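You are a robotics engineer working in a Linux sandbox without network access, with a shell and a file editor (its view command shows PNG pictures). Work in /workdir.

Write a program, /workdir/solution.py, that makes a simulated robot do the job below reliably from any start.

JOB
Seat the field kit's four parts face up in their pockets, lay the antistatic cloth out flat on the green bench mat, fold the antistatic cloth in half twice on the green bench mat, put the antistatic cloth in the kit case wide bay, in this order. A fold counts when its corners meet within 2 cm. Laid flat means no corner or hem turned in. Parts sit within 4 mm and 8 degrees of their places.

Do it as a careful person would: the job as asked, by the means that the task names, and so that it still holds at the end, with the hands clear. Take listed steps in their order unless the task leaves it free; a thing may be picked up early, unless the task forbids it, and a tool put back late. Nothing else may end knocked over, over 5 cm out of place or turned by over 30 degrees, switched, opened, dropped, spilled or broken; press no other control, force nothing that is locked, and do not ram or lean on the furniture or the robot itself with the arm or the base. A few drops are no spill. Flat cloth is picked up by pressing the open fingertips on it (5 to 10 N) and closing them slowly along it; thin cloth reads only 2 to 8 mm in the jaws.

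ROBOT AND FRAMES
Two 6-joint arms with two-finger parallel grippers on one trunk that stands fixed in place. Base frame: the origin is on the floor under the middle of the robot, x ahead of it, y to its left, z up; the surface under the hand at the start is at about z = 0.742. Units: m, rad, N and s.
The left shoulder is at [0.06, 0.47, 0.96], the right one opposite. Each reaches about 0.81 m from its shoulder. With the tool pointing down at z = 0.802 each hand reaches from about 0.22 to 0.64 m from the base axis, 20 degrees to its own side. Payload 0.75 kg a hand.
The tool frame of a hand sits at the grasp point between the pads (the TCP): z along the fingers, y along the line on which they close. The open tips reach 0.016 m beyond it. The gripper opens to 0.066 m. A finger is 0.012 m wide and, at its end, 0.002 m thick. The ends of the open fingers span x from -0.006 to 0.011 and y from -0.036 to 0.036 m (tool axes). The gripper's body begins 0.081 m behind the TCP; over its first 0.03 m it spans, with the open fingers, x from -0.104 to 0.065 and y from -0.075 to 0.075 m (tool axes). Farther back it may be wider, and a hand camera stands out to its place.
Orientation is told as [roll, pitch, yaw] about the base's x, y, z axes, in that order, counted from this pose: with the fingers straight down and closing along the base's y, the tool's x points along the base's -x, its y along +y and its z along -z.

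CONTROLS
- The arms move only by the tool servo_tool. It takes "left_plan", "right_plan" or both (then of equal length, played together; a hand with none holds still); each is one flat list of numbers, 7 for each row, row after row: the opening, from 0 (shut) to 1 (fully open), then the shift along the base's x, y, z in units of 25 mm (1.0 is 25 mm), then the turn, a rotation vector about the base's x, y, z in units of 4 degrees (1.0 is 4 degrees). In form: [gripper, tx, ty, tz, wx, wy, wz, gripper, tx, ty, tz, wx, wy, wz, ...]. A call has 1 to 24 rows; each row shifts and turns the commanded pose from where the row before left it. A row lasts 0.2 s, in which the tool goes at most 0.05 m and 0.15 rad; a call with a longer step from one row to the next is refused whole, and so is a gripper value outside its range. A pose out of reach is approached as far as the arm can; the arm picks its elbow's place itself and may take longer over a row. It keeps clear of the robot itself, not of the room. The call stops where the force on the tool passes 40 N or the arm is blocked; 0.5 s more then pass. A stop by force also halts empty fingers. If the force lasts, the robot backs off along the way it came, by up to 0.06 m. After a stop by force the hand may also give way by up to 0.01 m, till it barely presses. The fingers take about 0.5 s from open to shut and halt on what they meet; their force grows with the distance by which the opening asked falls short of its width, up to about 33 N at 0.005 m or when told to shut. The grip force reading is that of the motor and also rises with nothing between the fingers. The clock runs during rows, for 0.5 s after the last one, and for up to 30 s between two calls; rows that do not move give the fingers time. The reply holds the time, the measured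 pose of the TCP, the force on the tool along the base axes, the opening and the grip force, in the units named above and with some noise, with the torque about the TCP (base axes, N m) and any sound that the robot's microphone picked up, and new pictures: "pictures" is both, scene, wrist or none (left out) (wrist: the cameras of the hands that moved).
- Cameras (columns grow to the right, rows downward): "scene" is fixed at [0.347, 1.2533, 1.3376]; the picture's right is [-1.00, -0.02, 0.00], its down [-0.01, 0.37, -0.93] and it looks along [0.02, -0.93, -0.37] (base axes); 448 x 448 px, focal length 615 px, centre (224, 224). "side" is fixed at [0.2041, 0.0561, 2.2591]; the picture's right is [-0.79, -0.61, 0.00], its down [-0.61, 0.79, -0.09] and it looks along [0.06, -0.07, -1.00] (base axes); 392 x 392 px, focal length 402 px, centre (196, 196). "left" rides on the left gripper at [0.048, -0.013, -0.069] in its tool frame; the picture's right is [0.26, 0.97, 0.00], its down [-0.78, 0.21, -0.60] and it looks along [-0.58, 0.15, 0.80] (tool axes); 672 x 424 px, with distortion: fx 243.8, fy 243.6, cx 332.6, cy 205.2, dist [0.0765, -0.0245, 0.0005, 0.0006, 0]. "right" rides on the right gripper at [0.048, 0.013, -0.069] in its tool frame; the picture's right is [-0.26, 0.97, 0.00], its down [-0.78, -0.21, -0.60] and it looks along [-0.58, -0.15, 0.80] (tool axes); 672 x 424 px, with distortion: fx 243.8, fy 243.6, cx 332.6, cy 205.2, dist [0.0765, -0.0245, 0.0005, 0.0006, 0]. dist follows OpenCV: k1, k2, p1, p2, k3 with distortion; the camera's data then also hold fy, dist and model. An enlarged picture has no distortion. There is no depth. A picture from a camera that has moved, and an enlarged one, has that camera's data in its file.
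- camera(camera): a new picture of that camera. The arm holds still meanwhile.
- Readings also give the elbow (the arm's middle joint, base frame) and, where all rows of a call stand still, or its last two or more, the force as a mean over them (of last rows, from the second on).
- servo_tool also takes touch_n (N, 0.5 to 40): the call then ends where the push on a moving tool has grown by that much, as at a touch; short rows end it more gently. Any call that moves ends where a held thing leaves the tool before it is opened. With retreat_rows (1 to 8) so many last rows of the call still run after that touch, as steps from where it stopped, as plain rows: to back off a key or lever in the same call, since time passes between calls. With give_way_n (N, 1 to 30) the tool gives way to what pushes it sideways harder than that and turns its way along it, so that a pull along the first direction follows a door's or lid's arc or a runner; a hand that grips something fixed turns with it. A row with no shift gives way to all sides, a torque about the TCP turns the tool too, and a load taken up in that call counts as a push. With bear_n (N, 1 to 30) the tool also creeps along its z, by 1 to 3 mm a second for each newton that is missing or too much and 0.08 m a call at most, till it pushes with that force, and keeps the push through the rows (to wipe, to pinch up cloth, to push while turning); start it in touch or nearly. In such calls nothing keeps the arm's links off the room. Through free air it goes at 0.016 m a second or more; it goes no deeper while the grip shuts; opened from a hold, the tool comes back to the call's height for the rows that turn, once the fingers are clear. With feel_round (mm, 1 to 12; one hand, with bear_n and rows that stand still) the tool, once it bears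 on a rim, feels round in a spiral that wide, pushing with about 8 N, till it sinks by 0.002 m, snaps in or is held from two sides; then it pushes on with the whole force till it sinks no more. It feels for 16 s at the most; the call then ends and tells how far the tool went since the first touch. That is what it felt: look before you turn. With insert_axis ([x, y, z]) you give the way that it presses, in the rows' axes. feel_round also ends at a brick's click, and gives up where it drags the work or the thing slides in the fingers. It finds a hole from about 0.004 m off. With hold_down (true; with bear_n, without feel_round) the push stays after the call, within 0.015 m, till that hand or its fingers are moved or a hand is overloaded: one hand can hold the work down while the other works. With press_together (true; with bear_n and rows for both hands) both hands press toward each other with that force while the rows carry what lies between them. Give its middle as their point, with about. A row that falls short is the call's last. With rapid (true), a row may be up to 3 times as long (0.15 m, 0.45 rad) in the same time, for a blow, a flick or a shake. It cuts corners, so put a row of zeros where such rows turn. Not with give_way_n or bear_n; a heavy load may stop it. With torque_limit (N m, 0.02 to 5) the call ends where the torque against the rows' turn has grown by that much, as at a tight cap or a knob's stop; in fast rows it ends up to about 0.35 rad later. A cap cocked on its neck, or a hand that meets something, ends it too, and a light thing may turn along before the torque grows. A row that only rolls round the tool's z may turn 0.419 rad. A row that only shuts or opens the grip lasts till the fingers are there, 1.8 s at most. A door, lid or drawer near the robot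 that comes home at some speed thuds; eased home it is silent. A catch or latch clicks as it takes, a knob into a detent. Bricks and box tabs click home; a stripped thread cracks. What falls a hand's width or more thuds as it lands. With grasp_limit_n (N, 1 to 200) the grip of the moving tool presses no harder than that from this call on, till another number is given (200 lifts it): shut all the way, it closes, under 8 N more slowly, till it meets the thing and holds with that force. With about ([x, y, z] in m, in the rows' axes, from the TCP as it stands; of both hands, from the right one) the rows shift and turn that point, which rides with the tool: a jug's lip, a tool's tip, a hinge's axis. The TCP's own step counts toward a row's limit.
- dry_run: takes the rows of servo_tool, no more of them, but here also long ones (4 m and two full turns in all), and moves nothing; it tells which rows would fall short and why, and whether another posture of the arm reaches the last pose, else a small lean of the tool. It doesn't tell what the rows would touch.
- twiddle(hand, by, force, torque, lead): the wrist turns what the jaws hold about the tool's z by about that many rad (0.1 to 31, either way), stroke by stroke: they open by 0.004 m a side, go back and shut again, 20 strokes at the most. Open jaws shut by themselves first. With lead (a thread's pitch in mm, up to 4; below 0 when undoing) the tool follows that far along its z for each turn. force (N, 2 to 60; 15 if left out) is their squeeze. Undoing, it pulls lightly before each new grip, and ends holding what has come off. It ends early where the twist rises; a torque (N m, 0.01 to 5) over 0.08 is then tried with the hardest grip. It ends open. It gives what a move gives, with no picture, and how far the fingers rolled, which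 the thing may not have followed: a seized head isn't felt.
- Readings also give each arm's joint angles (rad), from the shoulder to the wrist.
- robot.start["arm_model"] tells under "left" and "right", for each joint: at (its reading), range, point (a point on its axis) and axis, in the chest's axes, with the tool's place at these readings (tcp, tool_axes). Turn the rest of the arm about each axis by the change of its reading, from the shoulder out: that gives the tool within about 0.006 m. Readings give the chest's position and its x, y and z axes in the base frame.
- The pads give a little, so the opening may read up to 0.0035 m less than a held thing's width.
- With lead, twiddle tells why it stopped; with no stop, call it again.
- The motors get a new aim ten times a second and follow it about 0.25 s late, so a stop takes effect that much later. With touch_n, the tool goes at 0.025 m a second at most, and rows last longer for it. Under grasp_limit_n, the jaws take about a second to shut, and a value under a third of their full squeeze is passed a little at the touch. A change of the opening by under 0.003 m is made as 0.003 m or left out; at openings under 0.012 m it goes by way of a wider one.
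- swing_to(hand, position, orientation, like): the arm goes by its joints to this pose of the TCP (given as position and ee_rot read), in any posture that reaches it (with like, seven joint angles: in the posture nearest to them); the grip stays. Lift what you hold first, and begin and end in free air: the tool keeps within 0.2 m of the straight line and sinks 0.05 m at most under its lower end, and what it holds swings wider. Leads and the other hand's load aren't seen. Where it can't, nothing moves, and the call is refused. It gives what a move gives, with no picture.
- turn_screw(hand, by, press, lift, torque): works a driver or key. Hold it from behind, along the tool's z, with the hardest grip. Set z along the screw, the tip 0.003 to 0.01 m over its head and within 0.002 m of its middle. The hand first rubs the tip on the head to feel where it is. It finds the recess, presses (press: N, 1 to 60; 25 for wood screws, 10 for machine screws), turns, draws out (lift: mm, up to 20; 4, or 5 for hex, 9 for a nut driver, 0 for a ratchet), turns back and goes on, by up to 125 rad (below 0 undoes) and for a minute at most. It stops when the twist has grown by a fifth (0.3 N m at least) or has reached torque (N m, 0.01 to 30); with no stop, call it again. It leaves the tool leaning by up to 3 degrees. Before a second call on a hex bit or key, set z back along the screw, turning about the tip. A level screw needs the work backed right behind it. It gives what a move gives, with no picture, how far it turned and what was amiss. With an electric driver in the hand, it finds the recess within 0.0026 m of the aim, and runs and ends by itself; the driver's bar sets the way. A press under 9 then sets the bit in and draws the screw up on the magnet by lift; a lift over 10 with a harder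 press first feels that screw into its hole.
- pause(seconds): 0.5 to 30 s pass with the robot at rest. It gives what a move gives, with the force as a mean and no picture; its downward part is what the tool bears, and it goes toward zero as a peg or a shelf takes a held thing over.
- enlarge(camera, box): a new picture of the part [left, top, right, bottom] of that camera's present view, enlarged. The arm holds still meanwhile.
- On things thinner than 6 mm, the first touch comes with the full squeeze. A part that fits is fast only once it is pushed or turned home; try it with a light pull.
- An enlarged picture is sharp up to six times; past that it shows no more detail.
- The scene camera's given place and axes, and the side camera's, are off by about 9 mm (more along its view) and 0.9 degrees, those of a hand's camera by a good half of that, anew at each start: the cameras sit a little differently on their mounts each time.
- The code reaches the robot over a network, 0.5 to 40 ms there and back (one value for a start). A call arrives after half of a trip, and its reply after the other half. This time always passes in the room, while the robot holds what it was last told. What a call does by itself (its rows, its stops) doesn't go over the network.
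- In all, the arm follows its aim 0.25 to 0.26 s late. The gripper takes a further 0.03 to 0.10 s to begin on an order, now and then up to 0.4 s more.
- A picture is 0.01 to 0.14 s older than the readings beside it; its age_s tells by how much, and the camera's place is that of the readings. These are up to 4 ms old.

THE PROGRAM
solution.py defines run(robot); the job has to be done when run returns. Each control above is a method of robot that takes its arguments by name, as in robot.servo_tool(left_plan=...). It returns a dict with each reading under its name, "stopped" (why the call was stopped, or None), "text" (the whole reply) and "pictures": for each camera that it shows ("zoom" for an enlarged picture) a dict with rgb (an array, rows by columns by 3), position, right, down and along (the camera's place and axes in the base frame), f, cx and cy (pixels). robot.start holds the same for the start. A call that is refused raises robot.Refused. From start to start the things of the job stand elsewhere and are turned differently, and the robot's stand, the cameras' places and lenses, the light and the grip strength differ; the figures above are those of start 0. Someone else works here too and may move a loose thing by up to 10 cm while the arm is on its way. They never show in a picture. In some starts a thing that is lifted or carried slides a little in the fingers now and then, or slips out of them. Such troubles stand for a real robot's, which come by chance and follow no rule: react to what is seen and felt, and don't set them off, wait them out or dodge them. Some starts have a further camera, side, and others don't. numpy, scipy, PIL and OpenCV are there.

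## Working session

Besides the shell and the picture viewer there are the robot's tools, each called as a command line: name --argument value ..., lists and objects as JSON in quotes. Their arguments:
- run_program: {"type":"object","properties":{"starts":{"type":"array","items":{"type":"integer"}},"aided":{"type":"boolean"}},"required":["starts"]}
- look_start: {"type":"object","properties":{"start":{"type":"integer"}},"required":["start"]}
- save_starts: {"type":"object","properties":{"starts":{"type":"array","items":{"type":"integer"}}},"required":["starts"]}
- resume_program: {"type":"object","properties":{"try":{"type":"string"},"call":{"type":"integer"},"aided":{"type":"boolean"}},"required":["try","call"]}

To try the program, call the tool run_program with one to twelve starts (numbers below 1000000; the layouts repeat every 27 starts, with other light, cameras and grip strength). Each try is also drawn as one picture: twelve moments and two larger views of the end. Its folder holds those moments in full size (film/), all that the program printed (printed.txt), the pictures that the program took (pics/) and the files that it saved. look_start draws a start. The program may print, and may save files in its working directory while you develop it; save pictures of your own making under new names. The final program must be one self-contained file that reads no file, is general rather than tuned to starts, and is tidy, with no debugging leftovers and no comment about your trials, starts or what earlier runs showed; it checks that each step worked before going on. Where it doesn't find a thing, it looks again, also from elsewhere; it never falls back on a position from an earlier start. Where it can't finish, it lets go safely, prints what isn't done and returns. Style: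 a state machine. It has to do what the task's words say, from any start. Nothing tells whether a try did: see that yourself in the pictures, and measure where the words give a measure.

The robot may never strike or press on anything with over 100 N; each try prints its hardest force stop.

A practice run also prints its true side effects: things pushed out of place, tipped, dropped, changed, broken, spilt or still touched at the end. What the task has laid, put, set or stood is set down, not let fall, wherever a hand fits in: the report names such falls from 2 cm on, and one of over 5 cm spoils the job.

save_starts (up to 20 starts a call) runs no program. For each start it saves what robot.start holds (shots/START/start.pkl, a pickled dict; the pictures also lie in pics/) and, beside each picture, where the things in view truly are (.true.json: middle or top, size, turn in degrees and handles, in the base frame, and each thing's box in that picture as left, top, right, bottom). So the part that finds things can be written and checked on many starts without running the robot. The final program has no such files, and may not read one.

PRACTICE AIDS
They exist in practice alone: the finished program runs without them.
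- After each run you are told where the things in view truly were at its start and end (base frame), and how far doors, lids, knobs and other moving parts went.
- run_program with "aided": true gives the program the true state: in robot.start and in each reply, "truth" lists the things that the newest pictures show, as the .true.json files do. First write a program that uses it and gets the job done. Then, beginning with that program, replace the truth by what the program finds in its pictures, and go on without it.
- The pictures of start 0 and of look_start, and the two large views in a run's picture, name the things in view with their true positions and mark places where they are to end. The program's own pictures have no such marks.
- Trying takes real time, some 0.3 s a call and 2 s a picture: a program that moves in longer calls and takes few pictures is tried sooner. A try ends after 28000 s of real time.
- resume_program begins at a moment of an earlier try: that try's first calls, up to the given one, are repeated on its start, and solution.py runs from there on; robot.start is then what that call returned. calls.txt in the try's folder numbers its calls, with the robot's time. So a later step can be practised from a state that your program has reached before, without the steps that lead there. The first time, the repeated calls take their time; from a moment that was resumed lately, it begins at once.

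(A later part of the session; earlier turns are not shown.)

```bash
cd /workdir && cat src/10_geometry.py src/20_camera.py src/30_rig.py
```

```text
import itertools
import re

import cv2
import numpy as np
from scipy.ndimage import gaussian_filter1d, map_coordinates
from scipy.optimize import least_squares
from scipy.spatial.transform import Rotation

UP = np.array([0.0, 0.0, 1.0])
TOOL_DOWN = np.diag([-1.0, 1.0, -1.0])
TIP_LENGTH = 0.016
FULL_OPENING = 0.066


class Trouble(Exception):
    """A step went wrong; the state machine decides how to go on."""


# ---------------------------------------------------------------- geometry

def unit(v):
    return np.asarray(v, float) / (np.linalg.norm(v) + 1e-12)


def wrap(angle, period=2 * np.pi):
    return (angle + period / 2) % period - period / 2


def heading(v):
    return float(np.arctan2(v[1], v[0]))


def cross(a, b):
    return a[..., 0] * b[..., 1] - a[..., 1] * b[..., 0]


def distance(a, b):
    return float(np.linalg.norm(np.asarray(a)[:2] - np.asarray(b)[:2]))


def left_of(v):
    return np.array([-v[1], v[0]])


def direction(angle):
    return np.array([np.cos(angle), np.sin(angle)])


def at(xy, z):
    return np.array([xy[0], xy[1], z], float)


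def turn(vector):
    return cv2.Rodrigues(np.asarray(vector, float).reshape(3, 1))[0]


def turn_vector(matrix):
    return Rotation.from_matrix(matrix).as_rotvec()


def about(axis, angle):
    return turn(np.eye(3)[axis] * angle)


def tool_axes(yaw, tilt=0.0):
    """Fingers down, facing along yaw, leaning forward by tilt."""
    return about(2, yaw) @ about(1, -tilt) @ TOOL_DOWN


class Frame:
    """Place and turn of a thing that lies on the bench."""

    def __init__(self, x, y, yaw):
        self.centre, self.yaw = np.array([x, y], float), float(yaw)
        self.axes = about(2, self.yaw)[:2, :2]

    def to_base(self, points):
        points = np.array(points, float)
        points[..., :2] = points[..., :2] @ self.axes.T + self.centre
        return points

    def to_local(self, points):
        points = np.array(points, float)
        points[..., :2] = (points[..., :2] - self.centre) @ self.axes
        return points

    def numbers(self):
        return np.r_[self.centre, self.yaw]


class Kinematics:
    """One arm, elbow up. Joints: azimuth, elevation, elbow bend, forearm roll, wrist bend, tool roll."""

    FLANGE = np.array([[0.0, 0.0, 1.0], [0.0, 1.0, 0.0], [-1.0, 0.0, 0.0]])
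    LOWEST = np.array([-2.9, 0.18, 0.5, -1.9, 0.2, -2.97])
    HIGHEST = np.array([2.9, 2.6, 2.75, 1.9, 2.1, 2.97])

    def __init__(self, model, chest):
        shoulder, elbow, wrist = np.array(model["point"])[[1, 3, 5]]
        self.shoulder = shoulder + chest
        self.upper = np.linalg.norm(elbow - shoulder)
        self.fore = np.linalg.norm(wrist - elbow)
        self.hand = np.linalg.norm(model["tcp"] - wrist)

    def forward(self, q):
        upper = about(2, q[0]) @ about(1, -q[1])
        fore = upper @ about(1, q[2])
        axes = fore @ about(0, q[3]) @ about(1, q[4]) @ about(0, q[5]) @ self.FLANGE
        return self.shoulder + self.upper * upper[:, 0] + self.fore * fore[:, 0] + self.hand * axes[:, 2], axes

    def inverse(self, position, axes):
        reach = position - self.hand * axes[:, 2] - self.shoulder
        cosine = (reach @ reach - self.upper ** 2 - self.fore ** 2) / (2 * self.upper * self.fore)
        bend = np.arccos(np.clip(cosine, -1, 1))
        elevation = (np.arctan2(reach[2], np.hypot(*reach[:2]))
                     + np.arctan2(self.fore * np.sin(bend), self.upper + self.fore * np.cos(bend)))
        azimuth = heading(reach)
        m = (about(2, azimuth) @ about(1, bend - elevation)).T @ axes @ self.FLANGE.T
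        return np.array([azimuth, elevation, bend, np.arctan2(m[1, 0], -m[2, 0]),
                         np.arccos(np.clip(m[0, 0], -1, 1)), np.arctan2(m[0, 1], m[0, 2])])

    def allows(self, q):
        return bool(np.all(q > self.LOWEST) and np.all(q < self.HIGHEST))


# ---------------------------------------------------------------- pictures

MAT_TINT = np.array([-0.38, -0.14])


class View:
    """A picture with its lens and the place it was taken from."""

    def __init__(self, picture, position, axes):
        self.rgb = np.asarray(picture["rgb"], np.float32)
        self.position, self.axes = position, axes
        self.focal = np.array([picture["f"], picture.get("fy", picture["f"])])
        self.centre = np.array([picture["cx"], picture["cy"]]) - 0.5
        self.hidden = None
        self.lens = np.array(picture.get("dist", np.zeros(5)), float)

    def _distortion(self, x, y):
        k1, k2, p1, p2, k3 = self.lens
        r2 = np.minimum(x * x + y * y, 3.0)
        return (1 + r2 * (k1 + r2 * (k2 + r2 * k3)),
                2 * p1 * x * y + p2 * (r2 + 2 * x * x), 2 * p2 * x * y + p1 * (r2 + 2 * y * y))

    def pixels(self, points):
        local = (np.asarray(points, float) - self.position) @ self.axes
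        depth = np.maximum(local[..., 2], 1e-3)
        x, y = local[..., 0] / depth, local[..., 1] / depth
        scale, dx, dy = self._distortion(x, y)
        return np.stack([x * scale + dx, y * scale + dy], -1) * self.focal + self.centre

    def rays(self, pixels):
        """Lines of sight in the camera's own axes."""
        seen = (np.asarray(pixels, float) - self.centre) / self.focal
        x, y = seen[..., 0], seen[..., 1]
        for _ in range(10):
            scale, dx, dy = self._distortion(x, y)
            x, y = (seen[..., 0] - dx) / scale, (seen[..., 1] - dy) / scale
        return np.stack([x, y, np.ones_like(x)], -1)

    def on_level(self, pixels, z):
        return meet_level(self.position, self.rays(pixels) @ self.axes.T, z)

    def inside(self, pixels, margin=0):
        rows, columns = self.rgb.shape[:2]
        return np.all((pixels >= margin) & (pixels <= np.array([columns, rows]) - 1 - margin), -1)


def meet_level(origin, rays, z):
    return origin + rays * ((z - origin[2]) / np.minimum(rays[..., 2], -0.05))[..., None]


def sample(image, pixels):
    return map_coordinates(image, [pixels[..., 1], pixels[..., 0]], order=1, mode="nearest")


def smooth(image, sigma):
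    return cv2.GaussianBlur(np.asarray(image, np.float32), (0, 0), sigma)


def disc(radius):
    return cv2.getStructuringElement(cv2.MORPH_ELLIPSE, (2 * radius + 1, 2 * radius + 1))


def grow(mask, radius):
    return cv2.dilate(mask.astype(np.uint8), disc(radius)) > 0


def shrink(mask, radius):
    return cv2.erode(mask.astype(np.uint8), disc(radius)) > 0


def blobs(mask, least_area):
    """The connected patches of a mask, largest first."""
    _, labels, stats, _ = cv2.connectedComponentsWithStats(mask.astype(np.uint8))
    order = 1 + np.argsort(-stats[1:, cv2.CC_STAT_AREA])
    return [labels == i for i in order if stats[i, cv2.CC_STAT_AREA] >= least_area]


def outline(mask):
    contours, _ = cv2.findContours(mask.astype(np.uint8), cv2.RETR_EXTERNAL, cv2.CHAIN_APPROX_NONE)
    return max(contours, key=len)[:, 0].astype(float)


def outward(mask, points):
    down, right = np.gradient(smooth(mask, 2.0))
    normals = -np.stack([sample(right, points), sample(down, points)], -1)
    return normals / (np.linalg.norm(normals, axis=-1, keepdims=True) + 1e-9)


def sharpen(signal, points, normals, span=4.0):
    """Moves edge points along their normals to where the signal is half way through its step."""
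    steps = np.arange(-span, span + 0.1, 0.5)
    values = sample(signal, points[:, None] + normals[:, None] * steps[:, None])
    share = np.clip((values - values[:, -1:]) / (values[:, :1] - values[:, -1:] + 1e-6), 0, 1)
    return points + normals * (steps[0] + (share.sum(1) - 0.5) * 0.5)[:, None]


def tints(rgb):
    """Log red and blue over green, and brightness."""
    rgb = smooth(rgb, 0.7) + 3
    return np.log(rgb[..., 0] / rgb[..., 1]), np.log(rgb[..., 2] / rgb[..., 1]), rgb.max(-1)


def mat_mask(rgb):
    red, blue, bright = tints(rgb)
    return (red < -0.17) & (red > -0.75) & (blue > red + 0.03) & (blue < 0.12) & (bright > 55)


def white_balance(pictures):
    """Channel gains that give the mat its usual tint."""
    colours = np.vstack([rgb[shrink(mat_mask(rgb), 4)] for rgb in pictures]) + 3
    if len(colours) < 2000:
        return np.ones(3, np.float32)
    red, blue = np.exp(MAT_TINT - np.median(np.log(colours[:, [0, 2]] / colours[:, [1]]), 0))
    return np.array([red, 1, blue], np.float32)


def mat_border(view):
    """Pixels where the mat meets the wood, and a second pixel a little outside each."""
    patches = blobs(grow(shrink(mat_mask(view.rgb), 1), 1), 1500)
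    if not patches:
        return np.zeros((0, 2)), np.zeros((0, 2))
    points = np.vstack([outline(patch)[::5] for patch in patches])
    normals = outward(np.any(patches, 0), points)
    red, blue, bright = tints(view.rgb)
    beyond = points + 6 * normals
    wood = ((abs(sample(red, beyond) - 0.13) < 0.13) & (abs(sample(blue, beyond) + 0.28) < 0.2)
            & (sample(bright, beyond) > 75) & view.inside(points, 8))
    points, normals = points[wood], normals[wood]
    points = sharpen(smooth(view.rgb[..., 1] - view.rgb[..., 0], 0.7), points + normals, normals, 5.0)
    return points, np.stack([-normals[:, 1], normals[:, 0]], -1)


def distance_to_path(points, path):
    start, step = path[:-1], np.diff(path, axis=0)
    share = np.clip(((points[:, None] - start) * step).sum(-1) / ((step * step).sum(-1) + 1e-12), 0, 1)
    return np.linalg.norm(points[:, None] - start - share[..., None] * step, axis=-1).min(1)


class Chart:
    """A grid on a level plane: rows run along the base's x, columns along its y."""

    def __init__(self, low, high, z, step):
        self.low, self.z, self.step = np.array(low, float), z, step
        x, y = np.meshgrid(np.arange(low[0], high[0], step), np.arange(low[1], high[1], step), indexing="ij")
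        self.points = np.stack([x, y, np.full_like(x, z)], -1)

    def draw(self, view):
        """The view as seen from straight above, and where it shows the plane at all."""
        pixels = view.pixels(self.points).astype(np.float32)
        shown = view.inside(pixels, 1) & ((self.points - view.position) @ view.axes[:, 2] > 0.02)
        if view.hidden is not None:
            shown &= cv2.remap(view.hidden.astype(np.uint8), pixels, None, cv2.INTER_NEAREST) == 0
        return cv2.remap(view.rgb, pixels, None, cv2.INTER_LINEAR), shown

    def places(self, cells):
        return self.low + np.asarray(cells, float)[..., ::-1] * self.step

    def cells(self, places):
        return ((np.asarray(places, float)[..., :2] - self.low) / self.step)[..., ::-1]


# ---------------------------------------------------------------- arms

HAND_BALLS = np.array([[0, 0, -0.02, 0.015], [0, 0, -0.06, 0.035], [0, 0, -0.11, 0.045], [0, 0.05, -0.11, 0.032],
                       [0, -0.05, -0.11, 0.032], [-0.075, 0, -0.12, 0.038], [0.046, 0, -0.095, 0.025],
                       [0, 0, -0.165, 0.045], [0, 0, -0.215, 0.045]])


class Arm:
    """One arm. Poses are those of the point between the fingertips, corrected by the calibration."""

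    TIP = np.array([0.0025, 0.0, TIP_LENGTH])
    SLACK = np.array([0.002, 0.008, 0.005, 0.003, 0.004, 0.002])

    def __init__(self, name, start):
        self.name = name
        self.side = 1 if name == "left" else -1
        self.kin = Kinematics(start["arm_model"][name], np.array(start["chest position"]))
        self.offsets = np.zeros(6)
        self.trail = np.zeros(6)
        self.opening = FULL_OPENING
        self.yaw = 0.0
        self.gains = np.ones(3, np.float32)
        self.fingers = None
        self.read(start)
        position, axes = self.kin.forward(self.joints)
        eye, eye_axes = self.told_eye(start["pictures"][name])
        self.told_mount = (eye - position) @ axes, axes.T @ eye_axes
        self.mount = self.told_mount

    @staticmethod
    def told_eye(picture):
        axes = np.array([picture["right"], picture["down"], picture["along"]]).T
        return np.array(picture["position"]), Rotation.from_matrix(axes).as_matrix()

    def read(self, reply):
        axes = Rotation.from_euler("xyz", reply[self.name + "_ee_rot"]).as_matrix() @ TOOL_DOWN
        self.joints = self.kin.inverse(np.array(reply[self.name + "_position"]), axes)
        self.gap = reply[self.name + "_finger_gap"]

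    def pose(self):
        position, axes = self.kin.forward(self.joints + self.offsets)
        return position + axes @ self.TIP, axes

    def joints_for(self, tip, axes):
        return self.kin.inverse(tip - axes @ self.TIP, axes) - self.offsets

    def reaches(self, tip, axes):
        return self.kin.allows(self.joints_for(tip, axes))

    def bearing(self, point):
        return heading(np.asarray(point)[:2] - self.kin.shoulder[:2])

    def leaning(self, tip, yaw, least=0.0, most=0.8):
        """The most upright pose facing along yaw that reaches the point, or None."""
        for tilt in np.arange(least, most + 0.01, 0.05):
            if self.reaches(tip, tool_axes(yaw, tilt)):
                return tip, tool_axes(yaw, tilt)
        return None

    def joints_at(self, picture):
        eye, eye_axes = self.told_eye(picture)
        axes = eye_axes @ self.told_mount[1].T
        return self.kin.inverse(eye - axes @ self.told_mount[0], axes)

    def eye(self, joints):
        position, axes = self.kin.forward(joints + self.offsets)
        return position + axes @ self.mount[0], axes @ self.mount[1]

    def view(self, picture):
        view = View(picture, *self.eye(self.joints_at(picture)))
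        view.rgb = view.rgb * self.gains
        if self.opening == FULL_OPENING:
            view.hidden = self.fingers
        return view

    def rows(self, poses, opening):
        """Servo rows through the poses; each joint is led by the slack that it trails with."""
        joints = self.joints
        position, axes = self.kin.forward(joints + self.SLACK * self.trail)
        rows = []
        for pose in poses:
            wanted = joints if pose is None else self.joints_for(*pose)
            self.trail = np.clip(self.trail + (wanted - joints) / 0.003, -1, 1)
            joints = wanted
            next_position, next_axes = self.kin.forward(joints + self.SLACK * self.trail)
            shift, spin = next_position - position, turn_vector(next_axes @ axes.T)
            shift *= min(1, 0.049 / (np.linalg.norm(shift) + 1e-9))
            spin *= min(1, 0.148 / (np.linalg.norm(spin) + 1e-9))
            position, axes = position + shift, turn(spin) @ axes
            rows += [opening / FULL_OPENING, *(shift / 0.025), *(spin / np.radians(4))]
        return [float(value) for value in rows]


def hand_gap(one, other):
    """The room between two grippers in these poses."""
    first, second = (tip + HAND_BALLS[:, :3] @ axes.T for tip, axes in (one, other))
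    return (np.linalg.norm(first[:, None] - second, axis=-1) - HAND_BALLS[:, 3] - HAND_BALLS[:, 3:]).min()


class Rig:
    """Both arms and the calls that move them."""

    ROW_TIME = 0.2
    MOST_ROWS = 24

    def __init__(self, robot):
        self.robot = robot
        self.left, self.right = Arm("left", robot.start), Arm("right", robot.start)
        self.arms = self.left, self.right

    def play(self, poses, **options):
        """Plays equally long lists of poses (None: stand still). Returns why it stopped, or None."""
        done, setbacks = 0, 0
        while done < len(next(iter(poses.values()))):
            plans = {arm.name + "_plan": arm.rows(path[done:done + self.MOST_ROWS], arm.opening)
                     for arm, path in poses.items()}
            reply = self.robot.servo_tool(**plans, **options)
            for arm in self.arms:
                arm.read(reply)
            if not reply["stopped"]:
                done += self.MOST_ROWS
                continue
            row = re.search(r"in row (\d+)", reply["stopped"])
            setbacks += 1
            if not row or setbacks > 2 or "left the tool" not in reply["stopped"]:
                return reply["stopped"]
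            done += int(row.group(1)) - 1
        return None

    def shift(self, steps, **options):
        """Plays plain rows, each an opening and a shift of the commanded pose."""
        reply = self.robot.servo_tool(**options, **{
            arm.name + "_plan": [float(value) for opening, shift in rows
                                 for value in (opening / FULL_OPENING, *(shift / 0.025), 0, 0, 0)]
            for arm, rows in steps.items()})
        for arm in self.arms:
            arm.read(reply)
        for arm, rows in steps.items():
            arm.opening = rows[-1][0]
        return reply["stopped"]

    def move(self, paths, speed=0.18, **options):
        """Moves the given arms together through their waypoints, in straight lines."""
        poses = {arm: [] for arm in paths}
        last = {arm: arm.pose() for arm in paths}
        for goals in zip(*paths.values()):
            steps = {arm: (goal[0] - last[arm][0], turn_vector(goal[1] @ last[arm][1].T))
                     for arm, goal in zip(paths, goals)}
            count = max(int(np.ceil(max(np.linalg.norm(shift) / (speed * self.ROW_TIME), np.linalg.norm(spin) / 0.12, 1)))
                        for shift, spin in steps.values())
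            for (arm, (shift, spin)), goal in zip(steps.items(), goals):
                tip, axes = last[arm]
                poses[arm] += [(tip + shift * s, turn(spin * s) @ axes) for s in np.arange(1, count + 1) / count]
                last[arm] = goal
        return self.play(poses, **options)

    def travel(self, goals, speed=0.22):
        """A move through free air. After a stop the hands rise a little and try once more."""
        if self.move({arm: [goal] for arm, goal in goals.items()}, speed):
            steps = {arm: 0.03 * (UP - at(direction(arm.bearing(arm.pose()[0])), 0)) for arm in goals}
            self.move({arm: [(arm.pose()[0] + step, arm.pose()[1])] for arm, step in steps.items()})
            stop = self.move({arm: [goal] for arm, goal in goals.items()}, speed / 2)
            if stop:
                raise Trouble("on the way: " + stop)

    def settle(self, goals, within=0.0015, tries=5):
        """Corrects what friction leaves between the tools and their goals."""
        for _ in range(tries):
            astray = {arm: [goal] for arm, goal in goals.items() if self.miss(arm, goal) > within}
            if not astray or self.move(astray):
                break

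    @staticmethod
    def miss(arm, goal):
        tip, axes = arm.pose()
        return max(np.linalg.norm(goal[0] - tip), 0.08 * np.linalg.norm(turn_vector(goal[1] @ axes.T)))

    def grip(self, openings, rows=1, **options):
        for arm, opening in openings.items():
            arm.opening = float(np.clip(opening, 0, FULL_OPENING))
        return self.play({arm: [None] * rows for arm in openings}, **options)

    def picture(self, arm):
        self.grip({arm: arm.opening})
        return self.robot.camera(camera=arm.name)["pictures"][arm.name]

    def look(self, arm):
        return arm.view(self.picture(arm))
```

```bash
cd /workdir && cat src/40_survey.py src/45_cloth.py
```

```text
# ---------------------------------------------------------------- calibration

BENCH_HEIGHT = 0.742
MAT_HALF = np.array([0.228, 0.218])
MAT_THICKNESS = 0.002
FINGER_EDGE = np.array([[-0.0067, 0.0, -0.004], [-0.0025, 0.0, 0.016], [0.0074, 0.0, 0.016],
                        [0.0074, 0.0016, 0.016], [0.0109, 0.0125, -0.004]])
SIDES = np.array([[1.0, 0.0], [0.0, 1.0], [-1.0, 0.0], [0.0, -1.0]])
SURVEY_POSTURES = [(0.38, 0.1, 1.29, 0.0, -0.15), (0.50, 0.2, 1.21, -0.5, 0.0), (0.42, -0.25, 1.13, 0.5, 0.0),
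                   (0.52, -0.3, 1.2, 0.2, -0.1), (0.55, -0.05, 1.12, -0.4, 0.4), (0.45, 0.15, 1.1, -0.9, 0.1)]


class Mat(Frame):
    """The bench mat: its place, the height of its top and its edges as seen from the robot."""

    def __init__(self, x, y, yaw, level):
        super().__init__(x, y, yaw)
        self.level = level
        (self.near, self.right), (self.far, self.left) = self.centre - MAT_HALF, self.centre + MAT_HALF


def find_camera_mount(arm, pictures):
    """Where the hand's camera sits, from the open fingers, which stay dark in all its pictures."""
    bright = np.median([picture["rgb"].max(-1) for picture in pictures], 0).astype(np.float32)
    view = View(pictures[0], *arm.told_mount)
    fingers = blobs(bright < (np.percentile(bright, 10) + np.median(bright[:120])) / 2, 3000)[:2]
    if len(fingers) < 2:
        raise Trouble("the fingers don't show in the %s camera" % arm.name)
    arm.fingers = grow(fingers[0] | fingers[1], 4)
    fingers.sort(key=lambda mask: np.nonzero(mask)[1].mean())
    tips, edges, models = [], [], []
    for mask, side in zip(fingers, (-1, 1)):
        edge = outline(mask)
        tips.append(edge[np.argmax(edge @ (view.pixels([0, 0, 0.06]) - np.argwhere(mask).mean(0)[::-1]))])
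        edge = edge[np.linalg.norm(edge - tips[-1], axis=1) < 50]
        edges.append(sharpen(bright, edge, outward(mask, edge), 3.0))
        models.append((FINGER_EDGE + [0, arm.gap / 2, 0]) * [1, side, 1])

    def tip_errors(shift):
        return (view.pixels(np.array([model[2] for model in models]) - shift) - tips).ravel()

    def edge_errors(shift):
        return np.concatenate([distance_to_path(edge, view.pixels(model - shift)) for edge, model in zip(edges, models)])

    rough = least_squares(tip_errors, np.zeros(3), x_scale=0.001)
    fine = least_squares(edge_errors, rough.x, x_scale=0.001, loss="soft_l1")
    if np.median(fine.fun) > 1.5:
        raise Trouble("the fingers' outline in the %s camera isn't clear" % arm.name)
    return arm.told_mount[0] + fine.x


def calibrate(pictures, height):
    """Fits both arms' joint offsets and the mat's place to the mat's border in all pictures."""
    arms = list(pictures)
    seats, sightings = {}, []
    for arm in arms:
        arm.gains = white_balance([picture["rgb"].astype(np.float32) for picture in pictures[arm]])
        seats[arm] = find_camera_mount(arm, pictures[arm])
        for picture in pictures[arm]:
            view = arm.view(picture)
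            points, along = mat_border(view)
            ground = view.on_level(points, height)
            tangent = (view.on_level(points + along, height) - ground)[:, :2]
            sightings.append((arm, arm.joints_at(picture), view.rays(points), ground[:, :2],
                              np.arctan2(tangent[:, 1], tangent[:, 0])))
    ground, angles = np.vstack([s[3] for s in sightings]), np.concatenate([s[4] for s in sightings])
    if len(ground) < 200:
        raise Trouble("too little of the mat's border is seen")
    yaw = np.angle(np.exp(4j * angles).sum()) / 4
    centre = np.percentile(ground, [5, 95], axis=0).mean(0)
    sides = [np.round((s[4] - yaw) / (np.pi / 2) + 1).astype(int) % 4 for s in sightings]
    first = np.r_[centre, yaw, height, MAT_HALF, np.zeros(18)]
    spread = np.r_[1.0, 1.0, 1.0, 0.004, 0.001, 0.001, np.tile([0.02, 0.015, 0.02, 0.05, 0.04, 0.06] + [0.008] * 3, 2)]

    def apply(numbers):
        for arm, own in zip(arms, numbers[6:].reshape(2, 9)):
            arm.offsets, twist = own[:6].copy(), turn(own[6:])
            arm.mount = arm.TIP + twist @ (seats[arm] - arm.TIP), twist @ arm.told_mount[1]

    def errors(numbers):
        apply(numbers)
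        mat, found = Frame(*numbers[:3]), []
        for (arm, joints, rays, _, _), side in zip(sightings, sides):
            eye, axes = arm.eye(joints)
            points = meet_level(eye, rays @ axes.T, numbers[3])
            beyond = (mat.to_local(points)[:, :2] * SIDES[side]).sum(1) - numbers[4:6][side % 2]
            found.append(beyond * 240 / np.linalg.norm(points - eye, axis=1))
        return np.concatenate(found)

    numbers = first
    for scale in (20.0, 4.0, 1.0):
        def weighed(x):
            found = errors(x)
            return np.r_[np.sign(found) * scale * np.sqrt(np.log1p((found / scale) ** 2)), 3 * (x - first) / spread]
        numbers = least_squares(weighed, numbers, x_scale=np.minimum(spread, 0.02), max_nfev=15).x
    found = abs(errors(numbers))
    if np.mean(found < 2.0) < 0.7:
        raise Trouble("the pictures of the mat don't agree")
    return Mat(*numbers[:4])


def parked(arm):
    return np.array([0.27, 0.5 * arm.side, 1.05]), tool_axes(0.0)


def hanging_from(wrist, axes, arm):
    """The pose whose wrist is at the given point."""
    return wrist + axes[:, 2] * (arm.kin.hand + TIP_LENGTH), axes


def survey(rig, nudge=0.0):
    """Views the mat from several postures of each arm and calibrates on it."""
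    border = []
    for arm in rig.arms:
        view = rig.look(arm)
        border.append(view.on_level(mat_border(view)[0], BENCH_HEIGHT)[:, :2])
    border = np.vstack(border)
    centre = np.percentile(border, [5, 95], axis=0).mean(0) if len(border) > 20 else np.array([0.5, 0.0])
    pictures = {}
    for arm, other in (rig.arms[::-1], rig.arms):
        pictures[arm], paths = [], {other: [parked(other)]}
        arm.opening = FULL_OPENING
        for radius, swing, height, twist, tilt in SURVEY_POSTURES:
            bearing = arm.bearing(centre) - arm.side * (swing + nudge)
            wrist = at(arm.kin.shoulder[:2] + radius * direction(bearing), height)
            yaw = (heading(centre - wrist[:2]) + bearing) / 2 - arm.side * twist
            rig.move({**paths, arm: [hanging_from(wrist, tool_axes(yaw, tilt), arm)]})
            pictures[arm].append(rig.picture(arm))
            paths = {}
    return calibrate(pictures, BENCH_HEIGHT)


# ---------------------------------------------------------------- seeing the cloth

CLOTH_SIDE = 0.345


def cloth_mask(rgb):
    red, blue, bright = tints(rgb)
    return (red > 0.2) & (blue > -0.07) & (blue > 0.3 * red - 0.25) & (bright > 35)


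def bench_mask(rgb):
    red, blue, bright = tints(rgb)
    return mat_mask(rgb) | ((abs(red - 0.13) < 0.15) & (blue < -0.1) & (bright > 60))


def chart_cloth(views, mat):
    """Where the views show cloth and where bare bench; the steepest view of a place counts most."""
    chart = Chart((mat.near - 0.1, mat.right - 0.38), (mat.far + 0.08, mat.left + 0.3), mat.level + 0.002, 0.0015)
    cloth = bench = total = 0
    shown_rgb = 0  # dev
    for view in views:
        rgb, shown = chart.draw(view)
        sight = chart.points - view.position
        weight = shrink(shown & (rgb.max(-1) > 38), 3) * (sight[..., 2] / np.linalg.norm(sight, axis=-1)) ** 12
        cloth, bench, total = cloth + weight * cloth_mask(rgb), bench + weight * bench_mask(rgb), total + weight
        shown_rgb = shown_rgb + weight[..., None] * rgb  # dev
    charted(chart, shown_rgb / (total[..., None] + 1e-20), mat)  # dev
    return chart, grow(shrink(grow(cloth > total / 2, 2), 3), 1), bench > total / 2


class Tip:
    """A corner of an outline."""

    def __init__(self, index, point, inward, angle):
        self.index, self.point, self.inward, self.angle = index, point, inward, angle
        self.square = 1.3 < angle < 1.92


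class Outline:
    """The cloth's outline on the bench, anticlockwise in even steps."""

    STEP = 0.003

    def __init__(self, points):
        points = gaussian_filter1d(points, 1.2, axis=0, mode="wrap")
        self.area = cross(points, np.roll(points, -1, 0)).sum() / 2
        points, self.area = points[::int(np.sign(self.area))], abs(self.area)
        points = np.vstack([points, points[:1]])
        way = np.r_[0, np.cumsum(np.linalg.norm(np.diff(points, axis=0), axis=1))]
        self.points = np.stack([np.interp(np.arange(0, way[-1], self.STEP), way, axis) for axis in points.T], 1)
        self.centre = self.points.mean(0)
        self.cover = self.area / CLOTH_SIDE ** 2
        self.length = np.linalg.norm(self.points[:, None] - self.points, axis=-1).max()
        back, ahead = (np.roll(self.points, shift, 0) - self.points for shift in (13, -13))
        angles = np.arctan2(cross(ahead, back), (back * ahead).sum(1)) % (2 * np.pi)
        self.tips = []
        for i in np.argsort(angles):
            if self.tips and angles[i] > 2.5:
                break
            if all(distance(self.points[i], tip.point) > 0.03 for tip in self.tips):
                self.tips.append(Tip(i, self.points[i], unit(unit(back[i]) + unit(ahead[i])), angles[i]))

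    def point(self, index):
        return self.points[index % len(self.points)]

    def edge(self, index):
        """The outline's point at this index and the way into the cloth from there."""
        return self.point(index + np.arange(-1, 2)).mean(0), left_of(unit(self.point(index + 6) - self.point(index - 6)))

    def edge_near(self, point):
        return self.edge(np.argmin(np.linalg.norm(self.points - point, axis=1)))

    def bow(self, first, last):
        piece = self.point(np.arange(min(first, last), max(first, last) + 1))
        return abs(cross(piece - piece[0], unit(piece[-1] - piece[0]))).max()

    def straight_from(self, tip, sense):
        """The index where the straight edge that leaves this corner ends, and the corner there, if any."""
        steps = 8
        while steps < 135 and self.bow(tip.index, tip.index + sense * steps) < 0.005 + 0.04 * steps * self.STEP:
            steps += 1
        ahead = {(sense * (other.index - tip.index)) % len(self.points): other for other in self.tips}
        ends = [count for count in ahead if max(steps - 14, 0) < count <= steps + 2]
        if ends:
            return tip.index + sense * max(ends), ahead[max(ends)]
        return tip.index + sense * max(steps - 8, 6), None

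    def corners(self):
        """The corners of the four-sided figure that fits: near left, near right, far right, far left."""
        box = cv2.boxPoints(cv2.minAreaRect(self.points.astype(np.float32))).astype(float)
        box = box[np.argsort([heading(corner - box.mean(0)) for corner in box])]
        lines = []
        for start, end in zip(box, np.roll(box, -1, 0)):
            along = (self.points - start) @ (end - start) / distance(start, end) ** 2
            side = self.points[(along > 0.1) & (along < 0.9) & (cross(unit(end - start), self.points - start) < 0.05)]
            side = side if len(side) > 5 else np.array([start, end])
            lines.append((side.mean(0), np.linalg.svd(side - side.mean(0))[2][0]))
        found = np.array([p + u * cross(q - p, v) / cross(u, v) for (p, u), (q, v) in zip(np.roll(lines, 1, 0), lines)])
        return np.roll(found, -np.argmax(found @ [-1, 1]), 0)


def overhead(arm, target, tilt, height=1.35):
    """A pose from which the hand's camera looks down on the target."""
    bearing = arm.bearing(target)
    radius = np.clip(distance(target, arm.kin.shoulder) - 0.10, 0.2, 0.405 if arm.side < 0 else 0.355)
    return hanging_from(at(arm.kin.shoulder[:2] + radius * direction(bearing), height), tool_axes(bearing, tilt), arm)


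def see_cloth(rig, mat, guess):
    """The cloth's outline; looks again from elsewhere while it isn't seen whole from above."""
    left, right = rig.arms
    left.opening = right.opening = FULL_OPENING
    rig.travel({left: overhead(left, mat.centre + [-0.05, 0.05], 0.15), right: overhead(right, guess, -0.15)})
    views = [rig.look(left)]
    for elsewhere in (mat.centre + [0, -0.35], mat.centre, mat.centre + [0.1, 0.15], None):
        for tilt in (-0.15, 0.25):
            rig.travel({right: overhead(right, guess, tilt)})
            views.append(rig.look(right))
        chart, cloth, _ = chart_cloth(views, mat)
        patches = blobs(cloth, 3000)
        shape = Outline(chart.places(outline(patches[0]))) if patches else None
        if shape and (elsewhere is None or distance(shape.centre, guess) < 0.15):
            seen(rig, shape)  # dev
            return shape
        guess = shape.centre if shape else elsewhere
    raise Trouble("the cloth isn't to be seen")
```

```bash
cd /workdir && cat src/50_pinch.py src/60_flatten.py
```

```text
# ---------------------------------------------------------------- taking up cloth

GRIPPER_BODY = np.array([[x, y * side, -0.097] for x, y in ((-0.104, 0.04), (0.0, 0.075), (0.065, 0.05)) for side in (1, -1)])
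LEAST_HAND_GAP = 0.012
EMPTY_JAWS = 0.0012
PRESS_ON_CLOTH = 5


def leaned(axes, towards, angle):
    """The tool with its body leaning towards a level direction."""
    return turn(np.cross(UP, at(unit(towards), 0)) * angle) @ axes


def body_height(tip, axes):
    return tip[2] + (GRIPPER_BODY @ axes.T)[:, 2].min()


def within_reach(arm, tip, yaw, floor, leans=()):
    """The pose nearest to the wanted one that the arm reaches with the gripper's body above the floor."""
    bearing = arm.bearing(tip)
    outwards = direction(bearing)
    changes = sorted(itertools.product(np.arange(-0.6, 1.5, 0.05), (0, 0.3, 0.6, 1.0)), key=lambda c: abs(c[0]) + c[1])
    for shortfall in np.arange(0, 0.4, 0.01):
        for tilt, untwist in changes:
            axes = tool_axes(bearing + np.clip(yaw - bearing, untwist - 2.9, 2.9 - untwist))
            for towards, angle in (*leans, (-outwards, tilt)):
                axes = leaned(axes, towards, angle)
            point = tip - at(outwards, 0) * shortfall
            rise = max(0, floor + 0.008 - body_height(point, axes))
            if rise < 0.012 + shortfall and arm.reaches(point + rise * UP, axes):
                return point + rise * UP, axes
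    raise Trouble("the %s hand can't get there" % arm.name)


def shifted(arm, shift):
    """The tool's pose moved by the shift, leaning back or falling short as its reach demands."""
    tip, axes = arm.pose()
    outwards = direction(arm.bearing(tip))
    for shortfall, tilt in itertools.product(np.arange(0, 0.1, 0.01), np.arange(0, 0.3, 0.05)):
        pose = tip + shift - at(outwards, 0) * shortfall, leaned(axes, -outwards, tilt)
        if arm.reaches(*pose):
            return pose
    return tip + shift, axes


class Pinch:
    """Cloth is taken at an edge: the inner finger lands a bite inside it and the outer one a margin outside.

    With a margin the outer finger sweeps the edge up, with all its layers, while the inner one stays put.
    Without one both fingers stand on the cloth and gather its top layer.
    """

    def __init__(self, edge, inward, bite, margin=0.006, lean=0.0, creep=0.0, thickness=0.002):
        self.edge, self.inward, self.bite, self.margin = edge, unit(inward), bite, margin
        self.lean, self.creep, self.thickness = lean, creep, thickness
        self.scoops = margin > 0
        self.opening = self.yaw = self.closing = self.pose = self.held = self.depth = None

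    def plan(self, arm, level, lean=0.0):
        """Finds a pose with both fingertips on the level and room to press. Tells whether there is one."""
        bearing = arm.bearing(self.edge)
        off_line = wrap(bearing - heading(self.inward) - np.pi / 2, np.pi)
        choices = itertools.product(np.arange(0, min(0.7, abs(off_line)) + 0.01, 0.1),
                                    np.arange(max(self.lean, lean), 0.76, 0.05))
        for twist, tilt in sorted(choices, key=lambda choice: 2 * choice[0] + choice[1]):
            self.yaw = bearing - off_line + twist * np.sign(off_line)
            self.closing = direction(heading(self.inward) + twist * np.sign(off_line))
            margin = self.margin + 0.005 * np.tan(twist) * self.scoops
            self.opening = self.bite + margin
            tip, axes = at(self.edge + self.closing * (self.bite - margin) / 2, level), tool_axes(self.yaw, tilt)
            if (all(arm.reaches(tip + axes[:, 2] * depth, axes) for depth in (0.02, -0.05))
                    and arm.joints_for(tip, axes)[2] > 0.62 and body_height(tip, axes) > level + 0.006):
                self.pose = (tip + (0.005 + self.thickness / 2) * UP,
                             leaned(axes, -self.closing, self.thickness * self.scoops / self.opening))
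                return True
        return False

    def slide(self):
        return at(self.closing, 0) * (self.opening / 2 + self.creep) * self.scoops


def plan_pinches(rig, pinches, level):
    """Plans the pinches so that the two grippers stay apart. Tells whether that works."""
    for lean in np.arange(0, 0.65, 0.1):
        if not all(pinch.plan(arm, level, lean) for arm, pinch in pinches.items()):
            return False
        poses = [[(pinches[arm].pose[0] + shift, pinches[arm].pose[1]) for shift in (0.03 * UP, pinches[arm].slide())]
                 if arm in pinches else [arm.pose()] for arm in rig.arms]
        if min(hand_gap(*pair) for pair in itertools.product(*poses)) > LEAST_HAND_GAP:
            return True
    return False


def close_on_cloth(rig, pinches, force):
    """Presses the open fingers down and shuts them step by step while each tool slides as its pinch asks."""
    rig.grip({arm: arm.opening for arm in pinches}, 6, bear_n=force)
    start = {arm: arm.pose()[0] for arm in pinches}
    led = {arm: np.zeros(3) for arm in pinches}
    count = int(np.ceil(max(pinch.opening for pinch in pinches.values()) / 0.007))
    for step in range(0 if any(pinch.scoops for pinch in pinches.values()) else 1, count + 1):
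        rows = {}
        for arm, pinch in pinches.items():
            behind = pinch.slide() * max(step - 1, 0) / count - (arm.pose()[0] - start[arm]) * [1, 1, 0]
            shift = (pinch.slide() / count if step else 0.008 * unit(pinch.slide())) + 0.8 * behind + 1e-4 * UP
            led[arm] += shift
            opening = pinch.opening * (1 - step / count)
            rows[arm] = [((arm.opening + opening) / 2, shift / 2), (opening, shift / 2)]
        if rig.shift(rows, bear_n=force):
            led = {arm: arm.pose()[0] - start[arm] for arm in pinches}
    for arm, pinch in pinches.items():
        pinch.held = arm.pose()[0][:2]
        pinch.depth = pinch.bite + (start[arm] - pinch.pose[0])[:2] @ pinch.closing
        log('slid', arm.name, (start[arm] - pinch.pose[0])[:2] @ pinch.closing, (pinch.held - start[arm][:2]) @ pinch.closing, pinch.opening / 2)
    rig.shift({arm: [(0, (arm.pose()[0] - start[arm] - led[arm]) * [0.8, 0.8, 0] + 0.006 * UP)] + [(0, 3e-5 * UP)] * 2
               for arm in pinches})


def take_up(rig, level, choices, least=EMPTY_JAWS):
    """Tries each arm's pinches in turn till all hold cloth. Returns the pinches that hold, or None."""
    waiting, held = {arm: list(pinches) for arm, pinches in choices.items()}, {}
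    heights = 0.09, 0.025
    while waiting and all(waiting.values()):
        pinches = {arm: rest.pop(0) for arm, rest in waiting.items()}
        if not plan_pinches(rig, pinches, level):
            log('no pose')
            break

        def above(height):
            return {arm: (pinch.pose[0] + height * UP, pinch.pose[1]) for arm, pinch in pinches.items()}
        for arm, pinch in pinches.items():
            arm.opening, arm.yaw = pinch.opening, pinch.yaw
            draw([(pinch.pose[0][:2], arm.yaw, pinch.opening)])
        if rig.move({arm: [above(height)[arm] for height in heights] for arm in pinches}, 0.2):
            break
        heights = 0.025,
        rig.settle(above(0.018), 0.002, 2)
        rig.move({arm: [pose] for arm, pose in above(0).items()}, 0.06)
        rig.settle(above(0), 0.0015, 4)
        close_on_cloth(rig, pinches, PRESS_ON_CLOTH)
        rig.move({arm: [(at(pinch.held, level + 0.035), pinch.pose[1])] for arm, pinch in pinches.items()}, 0.06)
        for arm, pinch in pinches.items():
            log('P', arm.name, 'scoop' if pinch.scoops else 'ridge', pinch.bite, 'tilt %.2f' % np.arccos(-pinch.pose[1][2, 2]), arm.gap, 'OK' if arm.gap > EMPTY_JAWS else 'fail')
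            if arm.gap > least:
                held[arm] = pinch
                del waiting[arm]
    if waiting:
        let_go(rig, list(choices))
        return None
    return held


def let_go(rig, arms, away=(0.0, 0.0), opening=0.028):
    """Opens the fingers while drawing the outer one away from the cloth's edge, and lifts the hands."""
    for arm in arms:
        arm.opening = opening
    rig.move({arm: [shifted(arm, at(away, 0) * 0.012)] for arm in arms}, 0.03)
    rig.grip({arm: opening for arm in arms})
    rig.move({arm: [shifted(arm, at(away, 0) * 0.012 + 0.02 * UP), shifted(arm, at(away, 0) * 0.012 + 0.07 * UP)]
              for arm in arms}, 0.12)


class Pair:
    """Both hands with cloth between them, moved as one. Its angle is that of the line from right to left."""

    def __init__(self, rig, level, held):
        self.rig, self.level = rig, level
        left, right = (held[arm].held for arm in rig.arms)
        self.centre, self.span = (left + right) / 2, distance(left, right)
        self.angle = np.pi / 2 + wrap(heading(left - right) - np.pi / 2)
        self.twists = {arm: arm.yaw - self.angle for arm in rig.arms}

    def poses(self, centre, height, angle, pitch=(0.0, 0.0), splay=(0.0, 0.0)):
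        """Pitch leans the tools' bodies to the left of the line; splay leans them apart, more so where needed."""
        along = direction(angle)
        for more in np.arange(0, 1.0, 0.1):
            poses = {arm: within_reach(arm, at(centre + along * arm.side * self.span / 2, self.level + height),
                                       angle + self.twists[arm], self.level,
                                       [(along * arm.side, own_splay + more), (left_of(along), own_pitch)])
                     for arm, own_pitch, own_splay in zip(self.rig.arms, pitch, splay)}
            if hand_gap(*poses.values()) > LEAST_HAND_GAP:
                return poses
        raise Trouble("the hands have no room side by side")

    def carry(self, stations, speed):
        poses = [self.poses(*station) for station in stations]
        stop = self.rig.move({arm: [pose[arm] for pose in poses] for arm in self.rig.arms}, speed)
        if stop:
            raise Trouble("carrying the cloth: " + stop)
        if min(arm.gap for arm in self.rig.arms) < EMPTY_JAWS:
            raise Trouble("the cloth slipped out of a hand")

    def arrive(self, *station):
        poses = self.poses(*station)
        self.rig.move({arm: [pose] for arm, pose in poses.items()}, 0.05)
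        self.rig.settle(poses, 0.0015, 4)


def put_cloth_down(rig, mat):
    """Whatever cloth the hands still hold is brought over the mat, lowered and let go."""
    holding = [arm for arm in rig.arms if arm.opening == 0 and arm.gap > EMPTY_JAWS]
    empty = [arm for arm in rig.arms if arm not in holding]
    for arm in empty:
        arm.opening = FULL_OPENING
        rig.move({arm: [shifted(arm, 0.06 * UP)]})
        rig.move({arm: [parked(arm)]})
    if holding:
        tips = np.array([arm.pose()[0] for arm in holding])
        middle = tips.mean(0)
        over = at(np.clip(middle[:2], mat.centre - [0.1, 0.1], mat.centre + [0.0, 0.05]), middle[2]) - middle
        for shift in (over, (mat.level + 0.025 - tips[:, 2].min()) * UP):
            rig.move({arm: [shifted(arm, shift)] for arm in holding}, 0.1)
        let_go(rig, holding)


# ---------------------------------------------------------------- laying the cloth flat

def tip_pinches(tip, bite=0.028):
    return [Pinch(tip.point, tip.inward, bite), Pinch(tip.point, tip.inward, bite + 0.014)]


def top_layer_pinches(tip):
    return [Pinch(tip.point, tip.inward, 0.04 + inset, -inset) for inset in (0.004, 0.012, 0.02)]


def edge_pinches(shape, index, bites=(0.02, 0.028, 0.038)):
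    return [Pinch(*shape.edge(index), bite) for bite in bites]


def assign_hands(rig, mat, one, other):
    """Which hand takes which list of pinches, or None if neither way works."""
    for left, right in sorted([(one, other), (other, one)], key=lambda pair: pair[1][0].edge[1] - pair[0][0].edge[1]):
        if (abs(wrap(heading(left[0].edge - right[0].edge) - np.pi / 2)) < 1.7
                and plan_pinches(rig, {rig.left: left[0], rig.right: right[0]}, mat.level)):
            return {rig.left: left, rig.right: right}
    return None


def hem_holds(rig, mat, shape, luck):
    """Two-handed holds on the straight edges that leave a square corner, the most promising first."""
    holds = []
    for tip, sense in itertools.product([tip for tip in shape.tips if tip.square], (1, -1)):
        last, end = shape.straight_from(tip, sense)
        length, bow = distance(tip.point, shape.point(last)), shape.bow(tip.index, last)
        if not 0.23 < length < 0.37:
            continue
        whole = bool(end and end.square and length > 0.31)
        inset = sense * (8 if whole else 10)
        hands = assign_hands(rig, mat, edge_pinches(shape, tip.index + inset),
                             tip_pinches(end) if end and end.angle < 1.3 else edge_pinches(shape, last - inset))
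        if hands:
            skew = abs(wrap(heading(tip.point - shape.point(last)) - np.pi / 2, np.pi))
            holds.append((min(length, 0.335) + 0.04 * whole - bow - 0.04 * skew + luck.normal(0, 0.005), hands, whole and skew < 0.5))
    return [hold[1:] for hold in sorted(holds, key=lambda hold: -hold[0])]


def diagonal_hold(rig, mat, shape):
    """For cloth drawn out long: its leading end, and a hem a little way from the trailing corner."""
    if shape.length < 0.37 or len(shape.tips) < 2:
        return None
    ends = max(itertools.combinations(shape.tips, 2), key=lambda pair: distance(pair[0].point, pair[1].point))
    trailing, leading = sorted(ends, key=lambda tip: tip.point[1])
    if not 1.0 < trailing.angle < 2.0:
        return None
    steps = max((shape.straight_from(trailing, sense)[0] - trailing.index for sense in (1, -1)), key=abs)
    index = trailing.index + np.sign(steps) * int(np.clip(abs(steps) - 3, 16, 40))
    return assign_hands(rig, mat, tip_pinches(leading), edge_pinches(shape, index))


def draw_out(rig, mat, shape, luck):
    """Lifts the cloth by one corner and draws it out over the mat, so that another corner trails."""
    arm = rig.right
    drawn = shape.centre[1] > mat.right
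    tips = sorted(shape.tips, key=lambda tip: tip.angle - 6 * distance(tip.point, shape.centre)
                  + 8 * tip.point[1] * drawn + luck.normal(0, 0.25))
    tips += [Tip(index, *shape.edge(index), np.pi) for index in luck.integers(len(shape.points), size=12)]
    tip = next((tip for tip in tips if tip.point[1] > mat.right - 0.24 and tip_pinches(tip)[0].plan(arm, mat.level)), None)
    if tip is None:
        raise Trouble("the cloth is out of reach")
    if not take_up(rig, mat.level, {arm: tip_pinches(tip) + top_layer_pinches(tip)[1:2]}):
        return shape.centre
    start, first_yaw = arm.pose()[0][:2], arm.yaw
    yaw = 0.5 + wrap(first_yaw + np.pi / 2 - heading(tip.inward) - 0.5, np.pi)
    top, end = mat.centre + [-0.09, -0.36], mat.centre + [-0.09, 0.18]

    def through(stations):
        return {arm: [within_reach(arm, at(point, mat.level + height), turned, mat.level) for point, height, turned in stations]}
    stop = rig.move(through([(start, 0.15, first_yaw), ((start + top) / 2, 0.33, (first_yaw + yaw) / 2), (top, 0.46, yaw)]), 0.2)
    stop = stop or rig.grip({arm: 0}, 3) or rig.move(through(
        [(top + (end - top) * 0.87 * share, 0.45 - 0.41 * share, yaw) for share in (0.25, 0.5, 0.75, 1)] + [(end, 0.012, yaw)]), 0.15)
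    if stop:
        raise Trouble("drawing the cloth out: " + stop)
    let_go(rig, [arm], (0, 1))
    return mat.centre + [-0.09, -0.05]


def hang(pair, centre, height):
    """Lifts the cloth clear of the bench and brings it square to the robot above the given point."""
    pair.carry([(pair.centre + (centre - pair.centre) * share, min(level, height), pair.angle + (np.pi / 2 - pair.angle) * share)
                for share, level in ((0.05, 0.13), (0.3, 0.25), (0.65, height), (1, height))], 0.17)
    pair.rig.grip({arm: 0 for arm in pair.rig.arms}, 3)


def lay_out(rig, mat, hands, depth, backwards=False):
    """Hangs the cloth from both hands and lays it down, drawing it smooth. Tells whether it was taken up."""
    held = take_up(rig, mat.level, hands)
    if not held:
        return False
    pair = Pair(rig, mat.level, held)
    y = mat.left - 0.025 - max(CLOTH_SIDE, pair.span + 0.02) / 2
    first, last = (mat.near + depth + 0.07, mat.near + 0.045) if backwards else (mat.near - 0.005, mat.near + depth + 0.015)
    hang(pair, np.array([first, y]), depth + 0.05)
    stations = [(0, depth + 0.01), (0.3, depth * 0.73)]
    stations += [(0.6, depth * 0.38), (0.88, 0.04), (1, 0.012)] if backwards else [(0.6, depth * 0.48), (0.88, 0.08), (1, 0.04)]
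    pair.carry([(np.array([first + (last - first) * share, y]), height, np.pi / 2) for share, height in stations], 0.12)
    let_go(rig, rig.arms, (np.sign(last - first), 0))
    return True


def lies_flat(shape, mat):
    corners = shape.corners()
    sides = np.linalg.norm(corners - np.roll(corners, 1, 0), axis=1)
    missing = max(np.linalg.norm(shape.points - corner, axis=1).min() for corner in corners)
    overhang = (abs(mat.to_local(corners)) - MAT_HALF).max()
    log('flat?', shape.cover, sides, missing, overhang)
    return shape.cover > 0.96 and sides.min() > CLOTH_SIDE - 0.014 and missing < 0.013 and overhang < 0.004


class Spreader:
    """Chooses and does the next move that opens the cloth further."""

    def __init__(self, rig, mat):
        self.rig, self.mat, self.luck = rig, mat, np.random.default_rng(0)
        self.best, self.idle, self.backwards, self.slanted = 0.0, 0, False, False

    def step(self, shape):
        """Returns where the cloth should lie afterwards."""
        rig, mat = self.rig, self.mat
        self.idle = 0 if shape.cover > min(self.best + 0.04, 0.8) else self.idle + 1
        self.best = max(self.best, shape.cover)
        holds = hem_holds(rig, mat, shape, self.luck) if shape.cover > 0.38 else []
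        diagonal = None if holds or (self.slanted and shape.cover < 0.42) else diagonal_hold(rig, mat, shape)
        self.slanted = bool(diagonal)
        if self.idle > 3 or not (holds or diagonal):
            self.best, self.idle = (0.0, 0) if self.idle > 3 else (self.best, self.idle)
            tag('drag')  # dev
            return draw_out(rig, mat, shape, self.luck)
        hands, clean = holds[0] if holds else (diagonal, False)
        self.backwards = clean and shape.cover > 0.88 and not self.backwards
        tag('back' if self.backwards else 'hem' if holds else 'kite')  # dev
        laid = lay_out(rig, mat, hands, CLOTH_SIDE - 0.02 if holds else 0.28, self.backwards)
        return mat.centre + [-0.05, 0] if laid else shape.centre
```

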